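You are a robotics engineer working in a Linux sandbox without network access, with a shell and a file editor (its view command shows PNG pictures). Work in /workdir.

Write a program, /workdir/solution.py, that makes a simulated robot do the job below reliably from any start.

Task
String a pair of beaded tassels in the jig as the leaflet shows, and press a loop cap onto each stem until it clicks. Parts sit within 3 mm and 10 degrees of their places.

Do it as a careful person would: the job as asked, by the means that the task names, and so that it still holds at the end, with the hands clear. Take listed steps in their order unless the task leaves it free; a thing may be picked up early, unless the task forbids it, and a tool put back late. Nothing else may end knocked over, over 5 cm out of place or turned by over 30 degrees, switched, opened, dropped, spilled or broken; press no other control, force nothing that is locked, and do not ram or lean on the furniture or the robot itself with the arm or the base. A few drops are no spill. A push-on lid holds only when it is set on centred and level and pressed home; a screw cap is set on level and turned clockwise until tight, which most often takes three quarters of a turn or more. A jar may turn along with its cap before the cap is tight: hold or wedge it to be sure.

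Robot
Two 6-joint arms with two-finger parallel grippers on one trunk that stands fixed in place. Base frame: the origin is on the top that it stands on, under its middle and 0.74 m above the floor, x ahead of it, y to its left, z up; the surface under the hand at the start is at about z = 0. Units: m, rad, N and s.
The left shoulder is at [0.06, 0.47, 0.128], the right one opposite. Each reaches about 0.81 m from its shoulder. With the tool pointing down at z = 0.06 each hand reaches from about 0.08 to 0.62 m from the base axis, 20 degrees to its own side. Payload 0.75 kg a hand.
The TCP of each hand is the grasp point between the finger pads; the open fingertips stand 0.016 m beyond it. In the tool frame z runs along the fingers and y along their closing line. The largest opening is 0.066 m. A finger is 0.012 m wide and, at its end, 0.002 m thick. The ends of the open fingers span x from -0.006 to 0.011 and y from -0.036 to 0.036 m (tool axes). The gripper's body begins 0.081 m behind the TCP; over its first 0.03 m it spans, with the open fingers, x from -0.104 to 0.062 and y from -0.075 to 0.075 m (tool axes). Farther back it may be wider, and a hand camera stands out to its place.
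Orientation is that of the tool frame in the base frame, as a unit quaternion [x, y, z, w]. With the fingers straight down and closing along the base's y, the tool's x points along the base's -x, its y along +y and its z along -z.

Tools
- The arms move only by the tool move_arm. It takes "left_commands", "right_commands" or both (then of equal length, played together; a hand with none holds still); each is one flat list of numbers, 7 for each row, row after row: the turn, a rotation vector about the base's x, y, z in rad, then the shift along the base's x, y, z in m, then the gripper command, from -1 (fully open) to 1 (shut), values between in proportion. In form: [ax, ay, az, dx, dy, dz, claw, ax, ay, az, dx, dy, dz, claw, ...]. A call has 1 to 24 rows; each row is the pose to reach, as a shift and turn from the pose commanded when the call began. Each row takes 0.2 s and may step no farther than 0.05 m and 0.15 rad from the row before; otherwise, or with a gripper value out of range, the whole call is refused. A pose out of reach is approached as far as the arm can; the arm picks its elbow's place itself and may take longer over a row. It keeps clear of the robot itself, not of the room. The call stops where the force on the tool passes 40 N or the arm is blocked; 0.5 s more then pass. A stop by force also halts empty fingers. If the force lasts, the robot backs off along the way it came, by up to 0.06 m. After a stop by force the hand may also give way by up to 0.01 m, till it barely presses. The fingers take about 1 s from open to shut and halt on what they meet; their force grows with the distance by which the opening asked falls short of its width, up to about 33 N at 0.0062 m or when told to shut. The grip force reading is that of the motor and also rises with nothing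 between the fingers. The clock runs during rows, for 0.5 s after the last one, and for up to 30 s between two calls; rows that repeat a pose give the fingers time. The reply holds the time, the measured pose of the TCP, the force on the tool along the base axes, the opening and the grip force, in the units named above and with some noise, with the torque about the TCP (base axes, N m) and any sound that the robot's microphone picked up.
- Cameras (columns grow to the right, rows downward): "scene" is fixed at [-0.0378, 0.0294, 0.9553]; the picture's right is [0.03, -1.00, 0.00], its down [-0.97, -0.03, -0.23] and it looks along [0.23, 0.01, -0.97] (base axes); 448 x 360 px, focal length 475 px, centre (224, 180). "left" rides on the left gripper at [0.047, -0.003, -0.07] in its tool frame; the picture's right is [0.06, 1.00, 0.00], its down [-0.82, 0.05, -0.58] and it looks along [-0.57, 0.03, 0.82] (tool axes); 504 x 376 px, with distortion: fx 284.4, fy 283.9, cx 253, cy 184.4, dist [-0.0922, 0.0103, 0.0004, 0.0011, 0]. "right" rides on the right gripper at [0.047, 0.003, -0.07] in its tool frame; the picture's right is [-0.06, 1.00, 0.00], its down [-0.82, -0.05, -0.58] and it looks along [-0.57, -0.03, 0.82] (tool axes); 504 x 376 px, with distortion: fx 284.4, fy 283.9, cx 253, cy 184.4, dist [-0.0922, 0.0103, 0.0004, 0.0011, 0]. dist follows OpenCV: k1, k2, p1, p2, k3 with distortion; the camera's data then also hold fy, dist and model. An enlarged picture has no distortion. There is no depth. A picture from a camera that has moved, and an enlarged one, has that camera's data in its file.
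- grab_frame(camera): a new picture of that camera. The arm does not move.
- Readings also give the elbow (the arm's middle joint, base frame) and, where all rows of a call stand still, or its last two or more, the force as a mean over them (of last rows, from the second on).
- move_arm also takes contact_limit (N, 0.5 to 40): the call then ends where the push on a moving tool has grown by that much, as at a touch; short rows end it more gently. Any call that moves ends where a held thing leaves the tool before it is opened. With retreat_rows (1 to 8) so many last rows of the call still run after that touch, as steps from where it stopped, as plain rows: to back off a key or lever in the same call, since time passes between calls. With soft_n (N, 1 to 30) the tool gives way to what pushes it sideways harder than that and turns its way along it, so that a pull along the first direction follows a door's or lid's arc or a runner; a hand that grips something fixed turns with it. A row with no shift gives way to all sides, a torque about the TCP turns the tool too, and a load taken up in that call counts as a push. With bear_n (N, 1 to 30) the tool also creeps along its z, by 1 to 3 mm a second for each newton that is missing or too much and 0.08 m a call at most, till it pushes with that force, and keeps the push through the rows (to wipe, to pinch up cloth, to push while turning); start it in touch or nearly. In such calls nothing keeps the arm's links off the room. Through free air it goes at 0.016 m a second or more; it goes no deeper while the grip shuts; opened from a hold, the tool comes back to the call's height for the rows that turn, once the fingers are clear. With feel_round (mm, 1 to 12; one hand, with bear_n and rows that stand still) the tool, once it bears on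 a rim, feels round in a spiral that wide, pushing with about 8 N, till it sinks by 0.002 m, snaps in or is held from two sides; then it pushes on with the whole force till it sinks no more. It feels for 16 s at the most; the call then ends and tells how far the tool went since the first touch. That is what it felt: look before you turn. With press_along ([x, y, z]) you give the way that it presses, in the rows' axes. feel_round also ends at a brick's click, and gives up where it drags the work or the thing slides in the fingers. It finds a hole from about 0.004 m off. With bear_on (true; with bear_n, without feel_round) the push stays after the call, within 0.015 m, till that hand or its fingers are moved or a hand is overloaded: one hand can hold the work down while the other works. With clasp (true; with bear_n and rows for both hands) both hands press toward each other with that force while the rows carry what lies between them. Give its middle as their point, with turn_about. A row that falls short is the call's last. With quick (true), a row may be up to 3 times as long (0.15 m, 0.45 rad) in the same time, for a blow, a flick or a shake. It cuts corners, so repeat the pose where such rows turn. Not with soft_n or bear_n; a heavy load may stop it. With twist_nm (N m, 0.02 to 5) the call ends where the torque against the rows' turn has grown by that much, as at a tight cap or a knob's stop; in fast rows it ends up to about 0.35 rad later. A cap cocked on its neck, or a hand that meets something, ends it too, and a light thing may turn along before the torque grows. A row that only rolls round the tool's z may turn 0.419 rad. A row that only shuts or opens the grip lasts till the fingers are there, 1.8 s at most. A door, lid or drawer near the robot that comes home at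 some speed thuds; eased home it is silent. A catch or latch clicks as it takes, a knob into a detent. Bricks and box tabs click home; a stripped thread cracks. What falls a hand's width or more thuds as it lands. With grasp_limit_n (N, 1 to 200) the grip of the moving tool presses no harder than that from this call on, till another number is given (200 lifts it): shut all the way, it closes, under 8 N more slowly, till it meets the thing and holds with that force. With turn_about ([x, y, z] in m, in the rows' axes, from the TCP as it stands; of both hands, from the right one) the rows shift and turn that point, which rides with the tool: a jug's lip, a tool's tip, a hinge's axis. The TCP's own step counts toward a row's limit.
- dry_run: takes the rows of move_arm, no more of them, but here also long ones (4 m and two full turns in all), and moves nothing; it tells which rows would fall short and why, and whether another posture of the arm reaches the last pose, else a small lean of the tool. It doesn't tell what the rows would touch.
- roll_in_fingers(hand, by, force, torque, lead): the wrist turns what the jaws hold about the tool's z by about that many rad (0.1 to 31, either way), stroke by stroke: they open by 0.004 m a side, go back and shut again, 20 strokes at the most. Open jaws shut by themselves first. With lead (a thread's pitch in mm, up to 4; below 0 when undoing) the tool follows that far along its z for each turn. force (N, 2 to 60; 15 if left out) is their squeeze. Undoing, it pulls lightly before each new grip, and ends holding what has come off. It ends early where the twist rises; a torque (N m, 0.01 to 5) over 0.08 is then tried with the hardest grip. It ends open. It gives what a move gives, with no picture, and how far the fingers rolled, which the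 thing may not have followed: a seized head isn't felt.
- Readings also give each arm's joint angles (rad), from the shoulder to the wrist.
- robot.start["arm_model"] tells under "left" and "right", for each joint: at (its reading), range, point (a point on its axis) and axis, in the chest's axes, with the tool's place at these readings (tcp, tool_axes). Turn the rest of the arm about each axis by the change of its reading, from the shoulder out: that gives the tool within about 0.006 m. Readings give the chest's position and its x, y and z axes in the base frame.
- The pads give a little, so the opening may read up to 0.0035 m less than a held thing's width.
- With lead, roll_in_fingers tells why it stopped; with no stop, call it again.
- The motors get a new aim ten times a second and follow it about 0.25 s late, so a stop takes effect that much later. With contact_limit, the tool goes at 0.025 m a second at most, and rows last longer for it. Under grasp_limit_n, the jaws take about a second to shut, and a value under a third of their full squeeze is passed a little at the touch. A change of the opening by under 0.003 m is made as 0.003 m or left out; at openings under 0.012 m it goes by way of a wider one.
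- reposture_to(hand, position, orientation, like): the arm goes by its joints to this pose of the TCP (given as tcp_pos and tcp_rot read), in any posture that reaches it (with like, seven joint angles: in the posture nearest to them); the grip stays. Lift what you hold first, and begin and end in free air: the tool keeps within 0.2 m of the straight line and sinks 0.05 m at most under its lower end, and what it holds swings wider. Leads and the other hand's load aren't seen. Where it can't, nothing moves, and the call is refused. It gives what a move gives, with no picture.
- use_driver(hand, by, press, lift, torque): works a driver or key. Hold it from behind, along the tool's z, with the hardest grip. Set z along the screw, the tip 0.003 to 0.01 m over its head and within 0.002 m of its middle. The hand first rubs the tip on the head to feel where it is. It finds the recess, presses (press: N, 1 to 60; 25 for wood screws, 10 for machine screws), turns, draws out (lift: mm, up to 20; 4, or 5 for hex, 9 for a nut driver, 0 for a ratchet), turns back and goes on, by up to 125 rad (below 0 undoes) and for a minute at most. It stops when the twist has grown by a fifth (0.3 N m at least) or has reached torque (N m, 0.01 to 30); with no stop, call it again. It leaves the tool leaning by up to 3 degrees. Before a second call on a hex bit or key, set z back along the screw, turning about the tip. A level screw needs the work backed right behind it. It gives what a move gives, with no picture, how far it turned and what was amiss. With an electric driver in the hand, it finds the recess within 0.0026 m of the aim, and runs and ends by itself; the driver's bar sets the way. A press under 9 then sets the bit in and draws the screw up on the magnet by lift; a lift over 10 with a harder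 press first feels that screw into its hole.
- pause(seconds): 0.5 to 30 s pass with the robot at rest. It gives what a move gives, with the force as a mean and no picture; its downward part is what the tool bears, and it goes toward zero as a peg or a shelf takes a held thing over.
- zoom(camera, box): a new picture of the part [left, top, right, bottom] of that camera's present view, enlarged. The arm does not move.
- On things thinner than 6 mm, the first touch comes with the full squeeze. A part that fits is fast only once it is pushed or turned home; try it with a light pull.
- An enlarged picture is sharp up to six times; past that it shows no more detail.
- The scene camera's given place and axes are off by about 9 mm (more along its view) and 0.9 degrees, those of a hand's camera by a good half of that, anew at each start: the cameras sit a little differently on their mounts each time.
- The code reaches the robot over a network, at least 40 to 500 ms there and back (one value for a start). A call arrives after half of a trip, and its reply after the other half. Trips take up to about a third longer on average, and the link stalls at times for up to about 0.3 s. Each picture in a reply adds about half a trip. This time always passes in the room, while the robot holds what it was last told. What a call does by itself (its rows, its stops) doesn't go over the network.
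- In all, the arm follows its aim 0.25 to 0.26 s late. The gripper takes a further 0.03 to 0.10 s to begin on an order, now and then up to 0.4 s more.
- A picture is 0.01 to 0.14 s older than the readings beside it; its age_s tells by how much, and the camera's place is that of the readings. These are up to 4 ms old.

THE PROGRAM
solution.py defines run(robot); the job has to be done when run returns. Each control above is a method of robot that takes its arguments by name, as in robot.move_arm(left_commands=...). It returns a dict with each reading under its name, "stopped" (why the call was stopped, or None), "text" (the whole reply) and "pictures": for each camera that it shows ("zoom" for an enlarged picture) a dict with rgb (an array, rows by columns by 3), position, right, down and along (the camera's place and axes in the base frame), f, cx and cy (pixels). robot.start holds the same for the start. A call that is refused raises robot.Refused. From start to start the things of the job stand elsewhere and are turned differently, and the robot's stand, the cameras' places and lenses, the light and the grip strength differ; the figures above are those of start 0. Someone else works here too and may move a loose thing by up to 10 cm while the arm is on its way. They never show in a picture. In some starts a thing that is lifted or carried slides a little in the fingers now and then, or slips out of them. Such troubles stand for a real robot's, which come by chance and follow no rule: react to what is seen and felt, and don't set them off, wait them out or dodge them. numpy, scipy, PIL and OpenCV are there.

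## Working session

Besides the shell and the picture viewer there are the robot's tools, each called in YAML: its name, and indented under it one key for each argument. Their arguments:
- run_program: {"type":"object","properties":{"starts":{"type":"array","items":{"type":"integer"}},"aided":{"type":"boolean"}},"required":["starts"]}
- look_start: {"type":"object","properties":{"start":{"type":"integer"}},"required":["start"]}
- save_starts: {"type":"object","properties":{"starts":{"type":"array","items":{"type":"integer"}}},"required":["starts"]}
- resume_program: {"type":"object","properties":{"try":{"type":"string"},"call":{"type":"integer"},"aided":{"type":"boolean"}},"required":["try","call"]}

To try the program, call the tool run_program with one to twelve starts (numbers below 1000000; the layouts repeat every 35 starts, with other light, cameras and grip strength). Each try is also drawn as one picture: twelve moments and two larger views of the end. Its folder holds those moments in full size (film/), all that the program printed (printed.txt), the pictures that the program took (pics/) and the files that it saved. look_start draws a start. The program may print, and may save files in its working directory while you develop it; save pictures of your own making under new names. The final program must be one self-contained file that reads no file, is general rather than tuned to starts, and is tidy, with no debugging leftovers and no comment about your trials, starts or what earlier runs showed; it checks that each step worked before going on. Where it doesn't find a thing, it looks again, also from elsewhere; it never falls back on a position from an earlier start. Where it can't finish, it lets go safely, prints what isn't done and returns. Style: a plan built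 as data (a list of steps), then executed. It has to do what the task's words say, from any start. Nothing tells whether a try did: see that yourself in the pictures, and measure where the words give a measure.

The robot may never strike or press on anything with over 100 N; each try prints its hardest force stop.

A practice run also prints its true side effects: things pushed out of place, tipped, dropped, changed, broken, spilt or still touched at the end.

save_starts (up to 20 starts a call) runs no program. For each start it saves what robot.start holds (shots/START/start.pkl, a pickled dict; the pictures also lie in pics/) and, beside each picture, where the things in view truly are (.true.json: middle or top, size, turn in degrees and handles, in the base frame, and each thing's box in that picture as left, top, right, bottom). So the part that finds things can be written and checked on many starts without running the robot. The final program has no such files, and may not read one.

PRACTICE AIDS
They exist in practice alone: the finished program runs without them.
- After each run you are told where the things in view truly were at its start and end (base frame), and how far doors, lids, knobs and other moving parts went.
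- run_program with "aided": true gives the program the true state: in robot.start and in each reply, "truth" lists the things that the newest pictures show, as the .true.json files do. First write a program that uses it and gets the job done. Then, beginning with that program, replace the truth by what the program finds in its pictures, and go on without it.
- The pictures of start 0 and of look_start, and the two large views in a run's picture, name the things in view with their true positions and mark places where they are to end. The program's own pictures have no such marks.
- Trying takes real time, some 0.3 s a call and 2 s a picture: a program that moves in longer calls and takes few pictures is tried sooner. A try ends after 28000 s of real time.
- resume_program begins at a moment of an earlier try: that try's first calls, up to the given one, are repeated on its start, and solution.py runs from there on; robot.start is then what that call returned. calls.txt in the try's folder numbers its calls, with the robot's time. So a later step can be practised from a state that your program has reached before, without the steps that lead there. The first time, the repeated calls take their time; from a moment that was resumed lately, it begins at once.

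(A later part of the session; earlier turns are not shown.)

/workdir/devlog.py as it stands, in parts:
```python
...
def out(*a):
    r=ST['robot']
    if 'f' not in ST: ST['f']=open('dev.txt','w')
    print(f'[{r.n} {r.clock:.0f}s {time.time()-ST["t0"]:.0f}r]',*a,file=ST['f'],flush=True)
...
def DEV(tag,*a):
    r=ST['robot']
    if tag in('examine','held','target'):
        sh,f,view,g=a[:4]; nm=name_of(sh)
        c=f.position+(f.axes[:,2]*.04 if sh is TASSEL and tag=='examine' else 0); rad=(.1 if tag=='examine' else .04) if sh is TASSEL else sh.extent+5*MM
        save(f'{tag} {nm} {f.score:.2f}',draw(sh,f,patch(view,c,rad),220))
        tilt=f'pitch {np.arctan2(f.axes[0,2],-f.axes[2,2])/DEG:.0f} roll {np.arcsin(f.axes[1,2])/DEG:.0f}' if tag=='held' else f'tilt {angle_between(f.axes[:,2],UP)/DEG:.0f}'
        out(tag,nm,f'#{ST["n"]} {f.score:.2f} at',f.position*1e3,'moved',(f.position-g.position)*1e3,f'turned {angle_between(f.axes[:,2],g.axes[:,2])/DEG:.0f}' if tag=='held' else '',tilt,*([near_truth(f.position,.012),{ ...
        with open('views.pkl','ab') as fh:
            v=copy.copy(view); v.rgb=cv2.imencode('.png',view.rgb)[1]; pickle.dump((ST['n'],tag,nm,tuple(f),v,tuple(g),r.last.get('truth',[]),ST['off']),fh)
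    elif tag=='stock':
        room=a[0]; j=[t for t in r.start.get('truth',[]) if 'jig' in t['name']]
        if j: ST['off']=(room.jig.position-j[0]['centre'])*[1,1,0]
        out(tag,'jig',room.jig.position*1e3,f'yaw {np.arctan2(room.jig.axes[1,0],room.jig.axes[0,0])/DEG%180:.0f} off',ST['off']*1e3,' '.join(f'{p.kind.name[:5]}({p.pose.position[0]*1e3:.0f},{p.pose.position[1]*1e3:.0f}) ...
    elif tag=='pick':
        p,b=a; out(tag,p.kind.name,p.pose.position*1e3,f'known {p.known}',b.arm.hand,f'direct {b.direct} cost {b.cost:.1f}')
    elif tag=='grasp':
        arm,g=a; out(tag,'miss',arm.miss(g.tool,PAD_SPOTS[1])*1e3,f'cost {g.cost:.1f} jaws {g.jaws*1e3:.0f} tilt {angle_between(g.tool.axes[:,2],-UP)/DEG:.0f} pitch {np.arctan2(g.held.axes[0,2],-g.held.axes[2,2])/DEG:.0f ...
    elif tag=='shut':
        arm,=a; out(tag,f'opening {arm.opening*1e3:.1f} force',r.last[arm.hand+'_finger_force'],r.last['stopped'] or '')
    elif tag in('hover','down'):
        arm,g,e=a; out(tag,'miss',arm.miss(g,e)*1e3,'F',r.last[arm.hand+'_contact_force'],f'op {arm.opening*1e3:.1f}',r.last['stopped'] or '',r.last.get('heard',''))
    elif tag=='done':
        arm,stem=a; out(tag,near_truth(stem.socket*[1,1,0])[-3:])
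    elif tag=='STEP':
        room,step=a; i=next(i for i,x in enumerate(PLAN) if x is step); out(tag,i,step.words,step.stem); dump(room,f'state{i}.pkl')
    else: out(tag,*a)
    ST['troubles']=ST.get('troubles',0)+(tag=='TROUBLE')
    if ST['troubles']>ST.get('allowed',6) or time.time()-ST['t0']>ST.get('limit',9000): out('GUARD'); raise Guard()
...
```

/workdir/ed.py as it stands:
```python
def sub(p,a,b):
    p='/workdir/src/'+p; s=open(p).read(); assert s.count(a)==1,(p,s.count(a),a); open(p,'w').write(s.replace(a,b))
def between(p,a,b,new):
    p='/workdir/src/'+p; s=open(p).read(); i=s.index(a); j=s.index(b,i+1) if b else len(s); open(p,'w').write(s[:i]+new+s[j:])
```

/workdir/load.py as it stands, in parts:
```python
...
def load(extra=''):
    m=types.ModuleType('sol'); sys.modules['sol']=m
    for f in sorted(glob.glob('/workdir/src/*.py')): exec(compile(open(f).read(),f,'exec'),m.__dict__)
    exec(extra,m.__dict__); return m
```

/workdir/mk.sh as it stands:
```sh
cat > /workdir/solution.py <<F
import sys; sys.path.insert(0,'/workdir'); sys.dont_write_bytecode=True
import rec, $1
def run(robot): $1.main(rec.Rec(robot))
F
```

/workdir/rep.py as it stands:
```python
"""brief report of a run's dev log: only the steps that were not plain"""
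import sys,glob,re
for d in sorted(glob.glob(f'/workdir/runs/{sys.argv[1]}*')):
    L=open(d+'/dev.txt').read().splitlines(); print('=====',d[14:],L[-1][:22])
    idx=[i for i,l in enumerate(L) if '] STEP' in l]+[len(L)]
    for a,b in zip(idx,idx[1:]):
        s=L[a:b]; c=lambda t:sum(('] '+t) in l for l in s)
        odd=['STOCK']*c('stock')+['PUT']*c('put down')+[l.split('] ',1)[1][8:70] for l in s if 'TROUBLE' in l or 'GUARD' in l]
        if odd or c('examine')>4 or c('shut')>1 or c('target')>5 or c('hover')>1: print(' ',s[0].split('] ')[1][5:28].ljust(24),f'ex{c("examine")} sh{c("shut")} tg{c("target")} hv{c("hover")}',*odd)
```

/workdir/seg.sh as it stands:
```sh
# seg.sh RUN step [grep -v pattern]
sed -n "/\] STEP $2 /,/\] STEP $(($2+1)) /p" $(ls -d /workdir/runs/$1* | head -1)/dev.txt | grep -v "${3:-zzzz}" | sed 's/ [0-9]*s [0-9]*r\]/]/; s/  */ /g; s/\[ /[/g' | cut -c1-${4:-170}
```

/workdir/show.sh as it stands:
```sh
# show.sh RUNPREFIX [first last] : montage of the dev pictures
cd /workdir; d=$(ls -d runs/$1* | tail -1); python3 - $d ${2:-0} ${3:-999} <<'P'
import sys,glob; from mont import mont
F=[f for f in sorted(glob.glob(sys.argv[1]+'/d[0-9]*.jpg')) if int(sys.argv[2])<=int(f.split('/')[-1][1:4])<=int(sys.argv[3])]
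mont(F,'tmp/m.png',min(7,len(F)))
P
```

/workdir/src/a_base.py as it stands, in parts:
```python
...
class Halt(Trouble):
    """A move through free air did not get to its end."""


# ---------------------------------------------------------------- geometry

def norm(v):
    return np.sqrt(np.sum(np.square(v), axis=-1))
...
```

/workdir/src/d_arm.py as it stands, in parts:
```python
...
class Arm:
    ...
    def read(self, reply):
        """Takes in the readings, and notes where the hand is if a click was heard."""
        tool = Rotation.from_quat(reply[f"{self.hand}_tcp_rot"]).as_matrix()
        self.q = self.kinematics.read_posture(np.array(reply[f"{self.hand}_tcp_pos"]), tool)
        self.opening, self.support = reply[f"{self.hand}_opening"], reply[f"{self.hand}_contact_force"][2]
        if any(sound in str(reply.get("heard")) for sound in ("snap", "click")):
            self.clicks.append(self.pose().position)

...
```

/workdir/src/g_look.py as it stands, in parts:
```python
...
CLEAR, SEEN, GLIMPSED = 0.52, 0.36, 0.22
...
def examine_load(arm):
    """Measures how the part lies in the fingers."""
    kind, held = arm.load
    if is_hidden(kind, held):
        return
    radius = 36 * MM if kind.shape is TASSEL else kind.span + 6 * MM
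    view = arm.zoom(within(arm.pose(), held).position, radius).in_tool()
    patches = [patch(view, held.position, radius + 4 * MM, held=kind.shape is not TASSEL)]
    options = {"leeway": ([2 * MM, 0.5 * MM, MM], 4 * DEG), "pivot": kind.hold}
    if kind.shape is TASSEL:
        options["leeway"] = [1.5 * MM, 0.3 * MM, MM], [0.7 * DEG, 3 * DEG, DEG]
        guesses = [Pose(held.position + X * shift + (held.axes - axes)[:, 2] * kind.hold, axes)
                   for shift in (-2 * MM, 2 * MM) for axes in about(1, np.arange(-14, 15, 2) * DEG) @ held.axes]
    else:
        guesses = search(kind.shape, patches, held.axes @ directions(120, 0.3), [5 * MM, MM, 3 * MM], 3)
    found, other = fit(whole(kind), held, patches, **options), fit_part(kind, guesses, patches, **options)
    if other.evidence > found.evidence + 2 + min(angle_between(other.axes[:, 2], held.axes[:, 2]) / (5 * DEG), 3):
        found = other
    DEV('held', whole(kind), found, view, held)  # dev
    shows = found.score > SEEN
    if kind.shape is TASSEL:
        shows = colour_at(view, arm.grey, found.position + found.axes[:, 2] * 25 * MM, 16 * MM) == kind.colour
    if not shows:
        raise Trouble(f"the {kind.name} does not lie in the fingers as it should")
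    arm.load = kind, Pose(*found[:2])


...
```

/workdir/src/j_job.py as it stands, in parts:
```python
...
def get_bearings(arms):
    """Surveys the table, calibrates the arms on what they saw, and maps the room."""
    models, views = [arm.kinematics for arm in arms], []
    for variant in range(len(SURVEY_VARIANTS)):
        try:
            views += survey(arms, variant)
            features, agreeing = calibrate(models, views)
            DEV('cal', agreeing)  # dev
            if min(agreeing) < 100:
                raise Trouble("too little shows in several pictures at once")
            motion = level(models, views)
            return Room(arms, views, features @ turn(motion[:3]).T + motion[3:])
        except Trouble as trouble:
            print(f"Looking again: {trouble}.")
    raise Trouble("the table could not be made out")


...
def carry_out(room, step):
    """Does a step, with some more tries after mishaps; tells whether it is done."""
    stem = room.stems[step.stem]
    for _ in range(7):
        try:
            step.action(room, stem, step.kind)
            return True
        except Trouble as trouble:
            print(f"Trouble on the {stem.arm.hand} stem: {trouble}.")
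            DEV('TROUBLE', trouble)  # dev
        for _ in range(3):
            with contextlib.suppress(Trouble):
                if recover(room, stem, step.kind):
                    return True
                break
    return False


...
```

```bash
cd /workdir && cat > tmp/e.py <<'EOF'
from ed import *
sub('a_base.py','''    """A move through free air did not get to its end."""
''','''    """A move through free air did not get to its end."""


# What may cut a step short: a mishap in the room, or pictures in which there is nothing to reckon with.
MISHAPS = (Trouble, ArithmeticError, LookupError, ValueError, cv2.error)
''')
s=open('src/j_job.py').read().replace('except Trouble as','except MISHAPS as').replace('suppress(Trouble)','suppress(*MISHAPS)')
s=s.replace('''    except MISHAPS as trouble:
        print(f"Nothing is done''','''    except Trouble as trouble:
        print(f"Nothing is done''')
open('src/j_job.py','w').write(s)
sub('g_look.py','shows = found.score > SEEN','shows = found.score > (SEEN + GLIMPSED) / 2')
s=open('devlog.py').read()
s=s.replace("    else: out(tag,*a)\n","""    elif tag=='TROUBLE' and not isinstance(a[0],Trouble):
        import traceback; out(tag,*traceback.format_exception(a[0]))
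    else: out(tag,*a)
""")
open('devlog.py','w').write(s)
EOF
PYTHONPATH=. python3 tmp/e.py; python3 -c "
from load import load
load()"; sh mk.sh full; rm -rf runs/00* runs/01[0-8]*/log.pkl; df -h /workdir | tail -1
```

```text
/dev/vda        252G   13G   69G  16% /
```

run_program:
  starts: [39,54,55,57,59,63,64,65,67,68,69,79]
  aided: true

```text
start 39: the program ran to its end; ended at 989 s after 516 calls; force stops 0; side effects: none; picture: runs/023_start39/film.png
truly, at the start (base frame, m): tassel jig middle [0.248, 0.149, 0.021], turned 166.0 degrees; pink tassel middle [0.309, 0.361, 0.09], turned 90.0 degrees; brass bell cap middle [0.253, 0.361, 0.016], turned 90.0 degrees; pink silk ball middle [0.312, 0.293, 0.02], turned 76.0 degrees; stone spacer middle [0.197, 0.305, 0.013], turned 90.0 degrees; green drum bead middle [0.271, 0.323, 0.019], turned -74.0 degrees; stone spacer middle [0.332, 0.232, 0.013], turned -22.0 degrees; pearl bead middle [0.041, 0.308, 0.007], turned -52.0 degrees; pink tassel middle [0.309, -0.181, 0.09], turned 90.0 degrees; brass bell cap middle [0.253, -0.181, 0.016], turned 90.0 degrees; pink silk ball middle [0.197, -0.125, 0.02], turned 90.0 degrees; stone spacer middle [0.197, -0.069, 0.013], turned 90.0 degrees; green drum bead middle [0.38, -0.044, 0.011], turned -154.0 degrees; stone spacer middle [0.333, -0.138, 0.013], turned -162.0 degrees; pearl bead middle [0.335, -0.102, 0.015], turned 100.0 degrees; brass loop cap middle [0.178, 0.235, 0.015], turned -61.0 degrees
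truly, at the end (base frame, m): tassel jig middle [0.248, 0.149, 0.021], turned 166.0 degrees; pink tassel middle [0.2, 0.161, 0.096], turned 58.0 degrees; brass bell cap middle [0.199, 0.161, 0.084], turned 54.0 degrees; pink silk ball middle [0.199, 0.161, 0.103], turned 18.0 degrees; stone spacer middle [0.2, 0.161, 0.119], turned 60.0 degrees; green drum bead middle [0.2, 0.162, 0.135], turned -102.0 degrees; stone spacer middle [0.2, 0.162, 0.15], turned -49.0 degrees; pearl bead middle [0.2, 0.162, 0.162], turned -22.0 degrees; pink tassel middle [0.297, 0.137, 0.096], turned 113.0 degrees; brass bell cap middle [0.297, 0.137, 0.084], turned -3.0 degrees; pink silk ball middle [0.297, 0.138, 0.103], turned 162.0 degrees; stone spacer middle [0.297, 0.137, 0.15], turned 104.0 degrees; green drum bead middle [0.297, 0.137, 0.135], turned -167.0 degrees; stone spacer middle [0.297, 0.138, 0.119], turned 110.0 degrees; pearl bead middle [0.297, 0.138, 0.162], turned 65.0 degrees; brass loop cap middle [0.2, 0.161, 0.182], turned 166.0 degrees
Both tassels are strung and both caps have clicked.

start 54: the program ran to its end; ended at 785 s after 508 calls; force stops 0; side effects: none; picture: runs/023_start54/film.png
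truly, at the start (base frame, m): tassel jig middle [0.272, 0.024, 0.021], turned 65.0 degrees; pink tassel middle [0.309, 0.311, 0.09], turned 90.0 degrees; brass bell cap middle [0.253, 0.311, 0.016], turned 90.0 degrees; pink silk ball middle [0.311, 0.185, 0.02], turned 11.0 degrees; stone spacer middle [0.197, 0.255, 0.013], turned 90.0 degrees; green drum bead middle [0.197, 0.311, 0.019], turned 90.0 degrees; stone spacer middle [0.161, 0.197, 0.005], turned 70.0 degrees; pearl bead middle [0.253, 0.255, 0.015], turned 90.0 degrees; pink tassel middle [0.309, -0.231, 0.09], turned 90.0 degrees; brass bell cap middle [0.253, -0.231, 0.016], turned 90.0 degrees; pink silk ball middle [0.197, -0.175, 0.02], turned 90.0 degrees; stone spacer middle [0.197, -0.119, 0.013], turned 90.0 degrees; green drum bead middle [0.309, -0.175, 0.019], turned 90.0 degrees; stone spacer middle [0.342, -0.129, 0.009], turned 56.0 degrees; pearl bead middle [0.197, -0.231, 0.015], turned 90.0 degrees; brass loop cap middle [0.197, 0.199, 0.02], turned 90.0 degrees
truly, at the end (base frame, m): tassel jig middle [0.272, 0.024, 0.021], turned 65.0 degrees; pink tassel middle [0.293, 0.07, 0.096], turned 80.0 degrees; brass bell cap middle [0.293, 0.07, 0.084], turned 61.0 degrees; pink silk ball middle [0.294, 0.07, 0.103], turned -11.0 degrees; stone spacer middle [0.294, 0.07, 0.119], turned 78.0 degrees; green drum bead middle [0.293, 0.07, 0.135], turned 74.0 degrees; stone spacer middle [0.294, 0.069, 0.15], turned 70.0 degrees; pearl bead middle [0.293, 0.07, 0.162], turned 78.0 degrees; pink tassel middle [0.251, -0.021, 0.096], turned 102.0 degrees; brass bell cap middle [0.251, -0.021, 0.084], turned 96.0 degrees; pink silk ball middle [0.251, -0.022, 0.103], turned 41.0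 degrees; stone spacer middle [0.251, -0.022, 0.119], turned 69.0 degrees; green drum bead middle [0.251, -0.021, 0.135], turned 114.0 degrees; stone spacer middle [0.251, -0.021, 0.15], turned 82.0 degrees; pearl bead middle [0.251, -0.021, 0.162], turned 40.0 degrees; brass loop cap middle [0.293, 0.07, 0.182], turned 65.0 degrees
Both tassels are strung and both caps have clicked.

start 55: the program ran to its end; ended at 919 s after 549 calls; force stops 0; side effects: none; picture: runs/023_start55/film.png
truly, at the start (base frame, m): tassel jig middle [0.236, 0.058, 0.021], turned 174.0 degrees; pink tassel middle [0.359, 0.361, 0.09], turned 90.0 degrees; brass bell cap middle [0.239, 0.26, 0.016], turned 33.0 degrees; pink silk ball middle [0.359, 0.305, 0.02], turned 90.0 degrees; stone spacer middle [0.272, 0.317, 0.013], turned -127.0 degrees; green drum bead middle [0.276, 0.387, 0.019], turned 32.0 degrees; stone spacer middle [0.373, 0.24, 0.013], turned 138.0 degrees; pearl bead middle [0.158, 0.308, 0.007], turned -119.0 degrees; pink tassel middle [0.359, -0.181, 0.09], turned 90.0 degrees; brass bell cap middle [0.303, -0.181, 0.016], turned 90.0 degrees; pink silk ball middle [0.229, -0.103, 0.02], turned 9.0 degrees; stone spacer middle [0.232, -0.032, 0.009], turned 2.0 degrees; green drum bead middle [0.359, -0.125, 0.019], turned 90.0 degrees; stone spacer middle [0.393, -0.093, 0.008], turned -100.0 degrees; pearl bead middle [0.247, -0.181, 0.015], turned 90.0 degrees; brass loop cap middle [0.309, 0.199, 0.007], turned -73.0 degrees
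truly, at the end (base frame, m): tassel jig middle [0.236, 0.058, 0.021], turned 174.0 degrees; pink tassel middle [0.187, 0.063, 0.096], turned 12.0 degrees; brass bell cap middle [0.186, 0.063, 0.084], turned 15.0 degrees; pink silk ball middle [0.187, 0.063, 0.103], turned 60.0 degrees; stone spacer middle [0.187, 0.063, 0.119], turned -172.0 degrees; green drum bead middle [0.186, 0.063, 0.135], turned -17.0 degrees; stone spacer middle [0.187, 0.063, 0.15], turned 104.0 degrees; pearl bead middle [0.187, 0.063, 0.162], turned -139.0 degrees; pink tassel middle [0.286, 0.053, 0.096], turned 121.0 degrees; brass bell cap middle [0.287, 0.053, 0.084], turned -36.0 degrees; pink silk ball middle [0.286, 0.053, 0.103], turned -24.0 degrees; stone spacer middle [0.286, 0.053, 0.15], turned 120.0 degrees; green drum bead middle [0.287, 0.053, 0.135], turned 48.0 degrees; stone spacer middle [0.286, 0.053, 0.119], turned -87.0 degrees; pearl bead middle [0.286, 0.053, 0.162], turned -44.0 degrees; brass loop cap middle [0.187, 0.063, 0.182], turned -6.0 degrees
Both tassels are strung and both caps have clicked.

start 57: the program ran to its end; ended at 1063 s after 577 calls; force stops 0; side effects: none; picture: runs/023_start57/film.png
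truly, at the start (base frame, m): tassel jig middle [0.291, 0.064, 0.021], turned 19.0 degrees; pink tassel middle [0.359, 0.361, 0.09], turned 90.0 degrees; brass bell cap middle [0.233, 0.3, 0.016], turned 160.0 degrees; pink silk ball middle [0.382, 0.318, 0.02], turned 1.0 degrees; stone spacer middle [0.213, 0.346, 0.008], turned 83.0 degrees; green drum bead middle [0.243, 0.196, 0.01], turned -12.0 degrees; stone spacer middle [0.225, 0.395, 0.008], turned -148.0 degrees; pearl bead middle [0.282, 0.319, 0.015], turned 110.0 degrees; pink tassel middle [0.359, -0.181, 0.09], turned 90.0 degrees; brass bell cap middle [0.303, -0.181, 0.016], turned 90.0 degrees; pink silk ball middle [0.247, -0.125, 0.02], turned 90.0 degrees; stone spacer middle [0.328, -0.032, 0.005], turned -150.0 degrees; green drum bead middle [0.423, -0.127, 0.011], turned -132.0 degrees; stone spacer middle [0.359, -0.069, 0.013], turned 90.0 degrees; pearl bead middle [0.247, -0.181, 0.015], turned 90.0 degrees; brass loop cap middle [0.341, 0.258, 0.015], turned -78.0 degrees
truly, at the end (base frame, m): tassel jig middle [0.291, 0.064, 0.021], turned 19.0 degrees; pink tassel middle [0.338, 0.08, 0.096], turned 57.0 degrees; brass bell cap middle [0.337, 0.081, 0.084], turned 132.0 degrees; pink silk ball middle [0.337, 0.081, 0.103], turned -54.0 degrees; stone spacer middle [0.337, 0.081, 0.119], turned 162.0 degrees; green drum bead middle [0.338, 0.081, 0.135], turned 157.0 degrees; stone spacer middle [0.338, 0.081, 0.15], turned 121.0 degrees; pearl bead middle [0.338, 0.081, 0.162], turned 77.0 degrees; pink tassel middle [0.244, 0.048, 0.096], turned 154.0 degrees; brass bell cap middle [0.244, 0.048, 0.084], turned 1.0 degrees; pink silk ball middle [0.244, 0.048, 0.103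], turned -11.0 degrees; stone spacer middle [0.244, 0.047, 0.15], turned -15.0 degrees; green drum bead middle [0.245, 0.048, 0.135], turned 133.0 degrees; stone spacer middle [0.244, 0.048, 0.119], turned 25.0 degrees; pearl bead middle [0.244, 0.048, 0.162], turned 0.0 degrees; brass loop cap middle [0.338, 0.08, 0.182], turned 19.0 degrees
Both tassels are strung and both caps have clicked.

start 59: the program ran to its end; ended at 843 s after 496 calls; force stops 0; side effects: none; picture: runs/023_start59/film.png
truly, at the start (base frame, m): tassel jig middle [0.198, -0.009, 0.021], turned 156.0 degrees; pink tassel middle [0.309, 0.311, 0.09], turned 90.0 degrees; brass bell cap middle [0.253, 0.311, 0.016], turned 90.0 degrees; pink silk ball middle [0.309, 0.255, 0.02], turned 90.0 degrees; stone spacer middle [0.111, 0.257, 0.005], turned -64.0 degrees; green drum bead middle [0.197, 0.186, 0.019], turned 149.0 degrees; stone spacer middle [0.309, 0.199, 0.013], turned 90.0 degrees; pearl bead middle [0.243, 0.258, 0.015], turned 172.0 degrees; pink tassel middle [0.309, -0.231, 0.09], turned 90.0 degrees; brass bell cap middle [0.221, -0.248, 0.016], turned 71.0 degrees; pink silk ball middle [0.197, -0.175, 0.02], turned 90.0 degrees; stone spacer middle [0.271, -0.197, 0.013], turned -168.0 degrees; green drum bead middle [0.309, -0.175, 0.019], turned 90.0 degrees; stone spacer middle [0.345, -0.127, 0.005], turned -15.0 degrees; pearl bead middle [0.162, -0.251, 0.007], turned -123.0 degrees; brass loop cap middle [0.265, 0.164, 0.01], turned -93.0 degrees
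truly, at the end (base frame, m): tassel jig middle [0.198, -0.009, 0.021], turned 156.0 degrees; pink tassel middle [0.153, 0.011, 0.096], turned 2.0 degrees; brass bell cap middle [0.153, 0.012, 0.084], turned 28.0 degrees; pink silk ball middle [0.153, 0.011, 0.103], turned 45.0 degrees; stone spacer middle [0.152, 0.012, 0.15], turned -77.0 degrees; green drum bead middle [0.153, 0.011, 0.135], turned 139.0 degrees; stone spacer middle [0.153, 0.011, 0.119], turned 67.0 degrees; pearl bead middle [0.153, 0.011, 0.162], turned 108.0 degrees; pink tassel middle [0.243, -0.029, 0.096], turned 104.0 degrees; brass bell cap middle [0.244, -0.029, 0.084], turned 78.0 degrees; pink silk ball middle [0.243, -0.029, 0.103], turned 124.0 degrees; stone spacer middle [0.243, -0.03, 0.119], turned -155.0 degrees; green drum bead middle [0.243, -0.03, 0.135], turned 122.0 degrees; stone spacer middle [0.243, -0.029, 0.15], turned 1.0 degrees; pearl bead middle [0.243, -0.03, 0.162], turned -127.0 degrees; brass loop cap middle [0.153, 0.011, 0.182], turned -24.0 degrees
Both tassels are strung and both caps have clicked.

start 63: the program ran to its end; ended at 887 s after 550 calls; force stops 0; side effects: none; picture: runs/023_start63/film.png
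truly, at the start (base frame, m): tassel jig middle [0.295, -0.037, 0.021], turned 169.0 degrees; pink tassel middle [0.359, 0.261, 0.09], turned 90.0 degrees; brass bell cap middle [0.303, 0.261, 0.016], turned 90.0 degrees; pink silk ball middle [0.359, 0.205, 0.02], turned 90.0 degrees; stone spacer middle [0.211, 0.233, 0.005], turned -55.0 degrees; green drum bead middle [0.298, 0.108, 0.011], turned 111.0 degrees; stone spacer middle [0.395, 0.156, 0.005], turned 61.0 degrees; pearl bead middle [0.272, 0.212, 0.015], turned 107.0 degrees; pink tassel middle [0.362, -0.284, 0.09], turned 90.0 degrees; brass bell cap middle [0.306, -0.284, 0.016], turned 90.0 degrees; pink silk ball middle [0.225, -0.126, 0.012], turned -86.0 degrees; stone spacer middle [0.251, -0.172, 0.013], turned 90.0 degrees; green drum bead middle [0.363, -0.228, 0.019], turned 90.0 degrees; stone spacer middle [0.385, -0.15, 0.013], turned 149.0 degrees; pearl bead middle [0.224, -0.296, 0.015], turned 163.0 degrees; brass loop cap middle [0.338, 0.143, 0.015], turned -128.0 degrees
truly, at the end (base frame, m): tassel jig middle [0.295, -0.037, 0.021], turned 169.0 degrees; pink tassel middle [0.246, -0.028, 0.096], turned 40.0 degrees; brass bell cap middle [0.247, -0.028, 0.084], turned -114.0 degrees; pink silk ball middle [0.247, -0.028, 0.103], turned 0.0 degrees; stone spacer middle [0.247, -0.028, 0.119], turned -36.0 degrees; green drum bead middle [0.247, -0.027, 0.135], turned 44.0 degrees; stone spacer middle [0.246, -0.028, 0.15], turned -21.0 degrees; pearl bead middle [0.247, -0.028, 0.162], turned -35.0 degrees; pink tassel middle [0.344, -0.046, 0.096], turned 139.0 degrees; brass bell cap middle [0.344, -0.047, 0.084], turned 53.0 degrees; pink silk ball middle [0.344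, -0.046, 0.103], turned -47.0 degrees; stone spacer middle [0.344, -0.046, 0.119], turned 108.0 degrees; green drum bead middle [0.344, -0.046, 0.135], turned 116.0 degrees; stone spacer middle [0.344, -0.047, 0.15], turned 78.0 degrees; pearl bead middle [0.344, -0.047, 0.162], turned 180.0 degrees; brass loop cap middle [0.246, -0.028, 0.183], turned -11.0 degrees
Both tassels are strung and both caps have clicked.

start 64: the program ran to its end; ended at 921 s after 567 calls; force stops 0; side effects: none; picture: runs/023_start64/film.png
truly, at the start (base frame, m): tassel jig middle [0.295, -0.101, 0.021], turned 6.0 degrees; pink tassel middle [0.359, 0.211, 0.09], turned 90.0 degrees; brass bell cap middle [0.293, 0.23, 0.016], turned -4.0 degrees; pink silk ball middle [0.359, 0.155, 0.02], turned 90.0 degrees; stone spacer middle [0.264, 0.166, 0.013], turned -52.0 degrees; green drum bead middle [0.247, 0.211, 0.019], turned 90.0 degrees; stone spacer middle [0.359, 0.099, 0.013], turned 90.0 degrees; pearl bead middle [0.122, 0.189, 0.007], turned -131.0 degrees; pink tassel middle [0.359, -0.331, 0.09], turned 90.0 degrees; brass bell cap middle [0.299, -0.367, 0.012], turned -161.0 degrees; pink silk ball middle [0.247, -0.275, 0.02], turned 90.0 degrees; stone spacer middle [0.313, -0.176, 0.005], turned 117.0 degrees; green drum bead middle [0.354, -0.255, 0.019], turned 10.0 degrees; stone spacer middle [0.382, -0.194, 0.013], turned 144.0 degrees; pearl bead middle [0.247, -0.331, 0.015], turned 90.0 degrees; brass loop cap middle [0.231, 0.115, 0.015], turned -26.0 degrees
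truly, at the end (base frame, m): tassel jig middle [0.295, -0.1, 0.021], turned 5.0 degrees; pink tassel middle [0.245, -0.105, 0.096], turned 18.0 degrees; brass bell cap middle [0.246, -0.106, 0.084], turned 14.0 degrees; pink silk ball middle [0.246, -0.105, 0.103], turned 70.0 degrees; stone spacer middle [0.245, -0.105, 0.119], turned -51.0 degrees; green drum bead middle [0.245, -0.105, 0.135], turned 169.0 degrees; stone spacer middle [0.245, -0.106, 0.15], turned 77.0 degrees; pearl bead middle [0.245, -0.105, 0.162], turned -9.0 degrees; pink tassel middle [0.345, -0.096, 0.096], turned 123.0 degrees; brass bell cap middle [0.345, -0.097, 0.084], turned -116.0 degrees; pink silk ball middle [0.345, -0.096, 0.103], turned 87.0 degrees; stone spacer middle [0.345, -0.096, 0.119], turned 134.0 degrees; green drum bead middle [0.344, -0.096, 0.135], turned 22.0 degrees; stone spacer middle [0.345, -0.095, 0.15], turned 158.0 degrees; pearl bead middle [0.345, -0.095, 0.162], turned 104.0 degrees; brass loop cap middle [0.245, -0.105, 0.182], turned -175.0 degrees
Both tassels are strung and both caps have clicked.

start 65: the program ran to its end; ended at 880 s after 511 calls; force stops 0; side effects: none; picture: runs/023_start65/film.png
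truly, at the start (base frame, m): tassel jig middle [0.233, 0.04, 0.021], turned -90.0 degrees; pink tassel middle [0.309, 0.311, 0.09], turned 90.0 degrees; brass bell cap middle [0.189, 0.237, 0.016], turned 162.0 degrees; pink silk ball middle [0.309, 0.255, 0.02], turned 90.0 degrees; stone spacer middle [0.242, 0.258, 0.013], turned 138.0 degrees; green drum bead middle [0.197, 0.311, 0.019], turned 90.0 degrees; stone spacer middle [0.342, 0.175, 0.009], turned -140.0 degrees; pearl bead middle [0.093, 0.28, 0.007], turned -166.0 degrees; pink tassel middle [0.307, -0.247, 0.09], turned 88.0 degrees; brass bell cap middle [0.251, -0.245, 0.016], turned 88.0 degrees; pink silk ball middle [0.207, -0.155, 0.02], turned -128.0 degrees; stone spacer middle [0.267, -0.075, 0.005], turned 36.0 degrees; green drum bead middle [0.319, -0.198, 0.019], turned 119.0 degrees; stone spacer middle [0.311, -0.135, 0.013], turned 88.0 degrees; pearl bead middle [0.195, -0.243, 0.015], turned 88.0 degrees; brass loop cap middle [0.277, -0.19, 0.015], turned 103.0 degrees
truly, at the end (base frame, m): tassel jig middle [0.24, 0.041, 0.021], turned -95.0 degrees; pink tassel middle [0.245, 0.091, 0.096], turned 50.0 degrees; brass bell cap middle [0.245, 0.091, 0.084], turned 157.0 degrees; pink silk ball middle [0.245, 0.091, 0.103], turned 48.0 degrees; stone spacer middle [0.244, 0.091, 0.119], turned 120.0 degrees; green drum bead middle [0.244, 0.091, 0.135], turned 43.0 degrees; stone spacer middle [0.244, 0.091, 0.15], turned 163.0 degrees; pearl bead middle [0.244, 0.091, 0.162], turned -167.0 degrees; pink tassel middle [0.236, -0.009, 0.096], turned 116.0 degrees; brass bell cap middle [0.236, -0.009, 0.084], turned 48.0 degrees; pink silk ball middle [0.236, -0.009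, 0.103], turned -171.0 degrees; stone spacer middle [0.236, -0.008, 0.15], turned 31.0 degrees; green drum bead middle [0.236, -0.009, 0.135], turned 95.0 degrees; stone spacer middle [0.236, -0.009, 0.119], turned 72.0 degrees; pearl bead middle [0.236, -0.009, 0.162], turned 96.0 degrees; brass loop cap middle [0.245, 0.091, 0.182], turned -90.0 degrees
Both tassels are strung and both caps have clicked.

start 67: the program ran to its end; ended at 1042 s after 598 calls; force stops 0; side effects: none; picture: runs/023_start67/film.png
truly, at the start (base frame, m): tassel jig middle [0.265, 0.114, 0.021], turned 19.0 degrees; pink tassel middle [0.359, 0.361, 0.09], turned 90.0 degrees; brass bell cap middle [0.295, 0.387, 0.016], turned -165.0 degrees; pink silk ball middle [0.359, 0.305, 0.02], turned 90.0 degrees; green drum bead middle [0.246, 0.268, 0.019], turned -83.0 degrees; stone spacer middle [0.359, 0.249, 0.013], turned 90.0 degrees; pearl bead middle [0.107, 0.305, 0.007], turned -96.0 degrees; pink tassel middle [0.359, -0.181, 0.09], turned 90.0 degrees; brass bell cap middle [0.379, -0.116, 0.016], turned 174.0 degrees; pink silk ball middle [0.26, -0.139, 0.02], turned -21.0 degrees; stone spacer middle [0.261, -0.051, 0.013], turned 63.0 degrees; green drum bead middle [0.249, -0.218, 0.011], turned 171.0 degrees; stone spacer middle [0.354, -0.05, 0.013], turned 39.0 degrees; pearl bead middle [0.247, -0.181, 0.015], turned 90.0 degrees; brass loop cap middle [0.262, 0.227, 0.015], turned -38.0 degrees; brass loop cap middle [0.34, -0.085, 0.015], turned -89.0 degrees
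truly, at the end (base frame, m): tassel jig middle [0.265, 0.114, 0.021], turned 19.0 degrees; pink tassel middle [0.312, 0.13, 0.096], turned 45.0 degrees; brass bell cap middle [0.312, 0.13, 0.084], turned 161.0 degrees; pink silk ball middle [0.312, 0.131, 0.103], turned 65.0 degrees; stone spacer middle [0.312, 0.131, 0.15], turned 84.0 degrees; green drum bead middle [0.312, 0.131, 0.135], turned -96.0 degrees; stone spacer middle [0.312, 0.131, 0.119], turned 57.0 degrees; pearl bead middle [0.312, 0.13, 0.162], turned -78.0 degrees; pink tassel middle [0.218, 0.097, 0.096], turned 90.0 degrees; brass bell cap middle [0.218, 0.098, 0.084], turned 91.0 degrees; pink silk ball middle [0.218, 0.098, 0.103], turned 42.0 degrees; stone spacer middle [0.219, 0.098, 0.119], turned -67.0 degrees; green drum bead middle [0.219, 0.097, 0.135], turned -53.0 degrees; stone spacer middle [0.219, 0.097, 0.15], turned 156.0 degrees; pearl bead middle [0.219, 0.097, 0.162], turned -44.0 degrees; brass loop cap middle [0.312, 0.13, 0.182], turned -161.0 degrees
Trouble on the right stem: the tassel does not lie in the fingers as it should.
Both tassels are strung and both caps have clicked.

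start 68: the program ran to its end; ended at 942 s after 548 calls; force stops 0; side effects: none; picture: runs/023_start68/film.png
truly, at the start (base frame, m): tassel jig middle [0.238, -0.029, 0.021], turned -171.0 degrees; pink tassel middle [0.359, 0.261, 0.09], turned 90.0 degrees; brass bell cap middle [0.303, 0.261, 0.016], turned 90.0 degrees; pink silk ball middle [0.359, 0.205, 0.02], turned 90.0 degrees; stone spacer middle [0.154, 0.235, 0.005], turned 47.0 degrees; green drum bead middle [0.247, 0.261, 0.019], turned 90.0 degrees; stone spacer middle [0.359, 0.149, 0.013], turned 90.0 degrees; pearl bead middle [0.229, 0.218, 0.015], turned -131.0 degrees; pink tassel middle [0.359, -0.281, 0.09], turned 90.0 degrees; brass bell cap middle [0.303, -0.281, 0.016], turned 90.0 degrees; pink silk ball middle [0.251, -0.126, 0.012], turned 137.0 degrees; stone spacer middle [0.246, -0.192, 0.013], turned -60.0 degrees; green drum bead middle [0.253, -0.29, 0.019], turned 104.0 degrees; stone spacer middle [0.365, -0.133, 0.005], turned -27.0 degrees; pearl bead middle [0.204, -0.23, 0.008], turned 51.0 degrees; brass loop cap middle [0.234, 0.107, 0.007], turned -57.0 degrees
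truly, at the end (base frame, m): tassel jig middle [0.238, -0.029, 0.021], turned -171.0 degrees; pink tassel middle [0.288, -0.021, 0.096], turned 64.0 degrees; brass bell cap middle [0.287, -0.022, 0.084], turned 134.0 degrees; pink silk ball middle [0.288, -0.021, 0.103], turned -22.0 degrees; stone spacer middle [0.288, -0.022, 0.15], turned 43.0 degrees; green drum bead middle [0.288, -0.022, 0.135], turned 105.0 degrees; stone spacer middle [0.288, -0.021, 0.119], turned 44.0 degrees; pearl bead middle [0.288, -0.021, 0.162], turned 167.0 degrees; pink tassel middle [0.188, -0.036, 0.096], turned 148.0 degrees; brass bell cap middle [0.188, -0.037, 0.084], turned 126.0 degrees; pink silk ball middle [0.189, -0.036, 0.103], turned 162.0 degrees; stone spacer middle [0.188, -0.036, 0.119], turned -37.0 degrees; green drum bead middle [0.188, -0.036, 0.135], turned 115.0 degrees; stone spacer middle [0.188, -0.036, 0.15], turned 15.0 degrees; pearl bead middle [0.188, -0.036, 0.162], turned -51.0 degrees; brass loop cap middle [0.288, -0.021, 0.183], turned 9.0 degrees
Both tassels are strung and both caps have clicked.

start 69: the program ran to its end; ended at 834 s after 452 calls; force stops 0; side effects: none; picture: runs/023_start69/film.png
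truly, at the start (base frame, m): tassel jig middle [0.241, 0.145, 0.021], turned -158.0 degrees; pink tassel middle [0.309, 0.361, 0.09], turned 90.0 degrees; brass bell cap middle [0.253, 0.361, 0.016], turned 90.0 degrees; pink silk ball middle [0.318, 0.245, 0.02], turned -95.0 degrees; stone spacer middle [0.109, 0.338, 0.005], turned -154.0 degrees; green drum bead middle [0.197, 0.361, 0.019], turned 90.0 degrees; stone spacer middle [0.161, 0.359, 0.005], turned -80.0 degrees; pearl bead middle [0.253, 0.305, 0.015], turned 90.0 degrees; pink tassel middle [0.309, -0.181, 0.09], turned 90.0 degrees; brass bell cap middle [0.253, -0.181, 0.016], turned 90.0 degrees; pink silk ball middle [0.212, -0.137, 0.02], turned -45.0 degrees; stone spacer middle [0.177, -0.036, 0.009], turned -57.0 degrees; green drum bead middle [0.35, -0.096, 0.01], turned 92.0 degrees; stone spacer middle [0.334, -0.033, 0.005], turned 23.0 degrees; pearl bead middle [0.18, -0.188, 0.015], turned 110.0 degrees; yellow t-shirt middle [0.322, -0.394, 0.009], its own corners (two of the hem, then the upper outer ends) [[0.388, -0.273, 0.002], [0.381, -0.275, 0.016], [0.459, -0.375, 0.009], [0.468, -0.385, 0.01]], the middle of its top edge [0.226, -0.297, 0.023], 32% lying open
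truly, at the end (base frame, m): tassel jig middle [0.241, 0.145, 0.021], turned -158.0 degrees; pink tassel middle [0.286, 0.164, 0.096], turned 45.0 degrees; brass bell cap middle [0.287, 0.163, 0.084], turned 82.0 degrees; pink silk ball middle [0.385, 0.118, 0.013], turned 156.0 degrees; stone spacer middle [0.106, 0.338, 0.005], turned -155.0 degrees; green drum bead middle [0.548, 0.265, 0.011], turned -88.0 degrees; stone spacer middle [0.156, 0.359, 0.005], turned -81.0 degrees; pink tassel middle [0.194, 0.127, 0.096], turned 113.0 degrees; brass bell cap middle [0.194, 0.128, 0.084], turned 22.0 degrees; pink silk ball middle [0.286, 0.164, 0.104], turned -67.0 degrees; stone spacer middle [0.176, -0.041, 0.005], turned -69.0 degrees; green drum bead middle [0.338, -0.155, 0.01], turned -97.0 degrees; stone spacer middle [0.307, -0.045, 0.005], turned 11.0 degrees; pearl bead middle [0.168, -0.199, 0.015], turned 109.0 degrees; brass loop cap middle [0.119, 0.274, 0.007], turned 81.0 degrees; brass loop cap middle [0.255, -0.129, 0.015], turned -24.0 degrees
Trouble on the left stem: the silk ball does not show in its place.
Trouble on the right stem: no silk ball could be found and taken.
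Trouble on the right stem: no silk ball could be found and taken.
Trouble on the right stem: no silk ball could be found and taken.
Trouble on the right stem: no silk ball could be found and taken.
Trouble on the right stem: no silk ball could be found and taken.
Trouble on the right stem: no silk ball could be found and taken.
GUARD

start 79: the program ran to its end; ended at 1163 s after 585 calls; force stops 0; side effects: tassel is still touched; picture: runs/023_start79/film.png
truly, at the start (base frame, m): tassel jig middle [0.326, 0.074, 0.021], turned -23.0 degrees; pink tassel middle [0.359, 0.361, 0.09], turned 90.0 degrees; brass bell cap middle [0.303, 0.361, 0.016], turned 90.0 degrees; pink silk ball middle [0.424, 0.306, 0.012], turned 118.0 degrees; stone spacer middle [0.125, 0.343, 0.005], turned 121.0 degrees; green drum bead middle [0.249, 0.374, 0.019], turned 162.0 degrees; stone spacer middle [0.359, 0.249, 0.013], turned 90.0 degrees; pink tassel middle [0.359, -0.168, 0.09], turned 95.0 degrees; brass bell cap middle [0.289, -0.19, 0.016], turned 171.0 degrees; pink silk ball middle [0.283, -0.115, 0.02], turned 156.0 degrees; stone spacer middle [0.238, -0.066, 0.013], turned 95.0 degrees; green drum bead middle [0.354, -0.112, 0.019], turned 95.0 degrees; stone spacer middle [0.35, -0.056, 0.013], turned 95.0 degrees; pearl bead middle [0.247, -0.177, 0.015], turned 95.0 degrees; brass loop cap middle [0.354, 0.194, 0.007], turned -44.0 degrees; brass loop cap middle [0.325, -0.132, 0.015], turned -163.0 degrees
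truly, at the end (base frame, m): tassel jig middle [0.326, 0.074, 0.021], turned -23.0 degrees; pink tassel middle [0.28, 0.093, 0.096], turned 59.0 degrees; brass bell cap middle [0.303, 0.361, 0.016], turned 90.0 degrees; pink silk ball middle [0.424, 0.306, 0.012], turned 118.0 degrees; stone spacer middle [0.125, 0.343, 0.005], turned 121.0 degrees; green drum bead middle [0.249, 0.374, 0.019], turned 162.0 degrees; stone spacer middle [0.359, 0.249, 0.013], turned 90.0 degrees; pink tassel middle [0.402, -0.053, 0.152], turned 68.0 degrees; brass bell cap middle [0.289, -0.19, 0.016], turned 171.0 degrees; pink silk ball middle [0.283, -0.115, 0.02], turned 156.0 degrees; stone spacer middle [0.238, -0.066, 0.013], turned 95.0 degrees; green drum bead middle [0.354, -0.112, 0.019], turned 95.0 degrees; stone spacer middle [0.35, -0.056, 0.013], turned 95.0 degrees; pearl bead middle [0.247, -0.177, 0.015], turned 95.0 degrees; brass loop cap middle [0.354, 0.194, 0.007], turned -44.0 degrees; brass loop cap middle [0.325, -0.132, 0.015], turned -163.0 degrees
Trouble on the right stem: the tassel does not lie in the fingers as it should.
Trouble on the right stem: the tassel does not lie in the fingers as it should.
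Trouble on the right stem: the tassel does not lie in the fingers as it should.
Trouble on the right stem: the tassel does not lie in the fingers as it should.
Trouble on the right stem: the tassel does not lie in the fingers as it should.
Trouble on the right stem: the tassel does not lie in the fingers as it should.
Trouble on the right stem: the tassel does not lie in the fingers as it should.
GUARD
```

```bash
cd /workdir; python3 rep.py 023 | cut -c1-150; sh seg.sh 023_start79 1 'xxx' 170 | head -24; sh seg.sh 023_start67 1 'xxx' 170 | head -12; sh show.sh 023_start79 9 22
```

```text
===== 023_start39 [515 985s 2332r] targe
  1 set the tassel in pla  ex3 sh2 tg3 hv1 PUT
===== 023_start54 [507 781s 2095r] targe
  4 set the silk ball in   ex1 sh1 tg5 hv2
  12 set the pearl in pla  ex1 sh1 tg5 hv2
===== 023_start55 [548 916s 2260r] targe
  4 set the silk ball in   ex1 sh1 tg7 hv3
  11 set the stone spacer  ex2 sh1 tg5 hv2
  12 set the pearl in pla  ex1 sh1 tg5 hv2
===== 023_start57 [576 1059s 2459r] targ
  1 set the tassel in pla  ex3 sh1 tg3 hv1 STOCK
  11 set the stone spacer  ex3 sh1 tg5 hv2
===== 023_start59 [495 838s 2132r] targe
  12 set the pearl in pla  ex1 sh1 tg5 hv2
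===== 023_start63 [549 883s 2239r] targe
  12 set the pearl in pla  ex2 sh1 tg5 hv2
  16 set the loop cap on   ex4 sh1 tg3 hv1 STOCK
===== 023_start64 [566 915s 2340r] targe
  2 set the bell cap in p  ex4 sh1 tg3 hv1 STOCK
  14 set the loop cap on   ex6 sh2 tg5 hv2
===== 023_start65 [510 877s 2281r] targe
  9 set the drum bead in   ex3 sh1 tg3 hv1 STOCK
  16 set the loop cap on   ex3 sh1 tg7 hv1
===== 023_start67 [597 1038s 2397r] targ
  1 set the tassel in pla  ex3 sh2 tg7 hv3 PUT the tassel does not lie in the fingers as it should
  7 set the stone spacer   ex1 sh1 tg5 hv2
  14 set the loop cap on   ex5 sh1 tg3 hv1 STOCK
===== 023_start68 [547 938s 2302r] targe
  7 set the stone spacer   ex2 sh1 tg5 hv2
  14 set the loop cap on   ex6 sh1 tg3 hv1 STOCK
  16 set the loop cap on   ex3 sh1 tg6 hv1
===== 023_start69 [452 834s 2345r] GUARD
  0 set the tassel in pla  ex1 sh1 tg5 hv2
  1 set the tassel in pla  ex2 sh2 tg3 hv1 PUT
  2 set the bell cap in p  ex1 sh1 tg6 hv1
  4 set the silk ball in   ex5 sh2 tg10 hv2 STOCK STOCK the silk ball does not show in its place
  5 set the silk ball in   ex3 sh0 tg0 hv0 STOCK STOCK STOCK no silk ball could be found and taken no silk ball could be found and taken no silk ball 
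===== 023_start79 [585 1162s 2097r] GUAR
  1 set the tassel in pla  ex35 sh35 tg0 hv0 PUT PUT PUT PUT PUT PUT PUT PUT PUT PUT PUT PUT PUT PUT PUT PUT PUT PUT PUT PUT PUT PUT PUT PUT PUT PUT P
[66] STEP 1 set the tassel in place 1
[66] pick tassel [360.8 -171.9 36.9] known False right direct True cost 25.9
[69] examine tassel #9 0.61 at [359.7 -172. 38.9] moved [-1.1 -0.1 2. ] tilt 1 [('pink', 3, 2, 51, 0)] {'tasse': 39, 'silk ': 33} 1 pink
[69] pick tassel [359.7 -172. 38.9] known True right direct False cost 14.5
[73] grasp miss [0.4 0.2 0. ] cost 0.5 jaws 21 tilt 20 pitch 20 spot [-25.8 0. 89.8]
[74] shut opening 1.2 force 24.2 
[76] held tassel #10 0.37 at [-25.3 0.2 91.4] moved [1.1 0.9 0.3] turned 1 pitch 19 roll -0 
[83] put down tassel [400.1 -61. 33.7]
[83] pick tassel [400.1 -61. 33.7] known False right direct True cost 26.0
[86] examine tassel #11 0.68 at [399.2 -62.2 30. ] moved [-0.9 -1.3 -3.8] tilt 2 [('pink', 3, 2, 52, 0)] {'tasse': 40} 1 pink
[86] pick tassel [399.2 -62.2 30. ] known True right direct False cost 14.5
[90] grasp miss [-0.3 1.2 -0.1] cost 0.5 jaws 21 tilt 20 pitch 20 spot [-25.8 0. 89.8]
[91] shut opening 1.2 force 23.6 
[93] held tassel #12 0.22 at [-25.5 -0.1 89.4] moved [0.4 -1.5 -0.6] turned 1 pitch 21 roll 1 
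[100] put down tassel [399.8 -59.5 33. ]
[100] pick tassel [399.8 -59.5 33. ] known False right direct True cost 25.9
[102] examine tassel #13 0.60 at [399.6 -59.1 31.5] moved [-0.2 0.4 -1.5] tilt 2 [('pink', 4, 2, 51, 0)] {'tasse': 33} 1 pink
[102] pick tassel [399.6 -59.1 31.5] known True right direct False cost 14.6
[107] grasp miss [-1. 0.8 -0.9] cost 0.6 jaws 21 tilt 20 pitch 20 spot [-25.8 0. 89.8]
[108] shut opening 1.5 force 23.8 
[110] held tassel #14 0.27 at [-24.9 -0.1 88.8] moved [0.4 -0.5 -0.5] turned 1 pitch 21 roll 0 
[118] put down tassel [399.6 -60.6 32.6]
[118] pick tassel [399.6 -60.6 32.6] known False right direct True cost 25.9
[120] examine tassel #15 0.65 at [399.4 -60.1 31.3] moved [-0.1 0.4 -1.3] tilt 2 [('pink', 3, 2, 51, 0)] {'tasse': 37} 1 pink
[63] STEP 1 set the tassel in place 1
[63] pick tassel [362.6 -184.2 39.1] known False right direct True cost 4.0
[66] examine tassel #9 0.58 at [364.4 -182.9 40.2] moved [1.8 1.3 1.1] tilt 0 [('pink', -1, 3, 50, 0)] {'tasse': 34, 'silk ': 26} 1 pink
[66] pick tassel [364.4 -182.9 40.2] known True right direct True cost 4.2
[69] grasp miss [-0.1 -0.2 -0.6] cost 4.2 jaws 21 tilt 20 pitch 20 spot [-25.8 0. 89.8]
[70] shut opening 1.1 force 33.0 
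[72] held tassel #10 0.38 at [-23.9 -0.5 90. ] moved [1.2 -0.4 0.4] turned 1 pitch 19 roll 0 
[74] target socket #11 0.61 at [221. 94.6 40. ] moved [-1.5 -4.2 0. ] tilt 1 plain
[76] target socket #12 0.62 at [221.7 94.4 40. ] moved [-0.8 -4.4 0. ] tilt 1 plain
[76] crossing [221.4 94.3 41.2] [0.4]
[78] held tassel #13 0.26 at [-23.6 -0.7 90.6] moved [0.3 -0.1 0.6] turned 1 pitch 18 roll 1 
[80] hover miss [0.5 0.1 0. ] F [-3.7, -20.8, -5.8] op 1.1 
```

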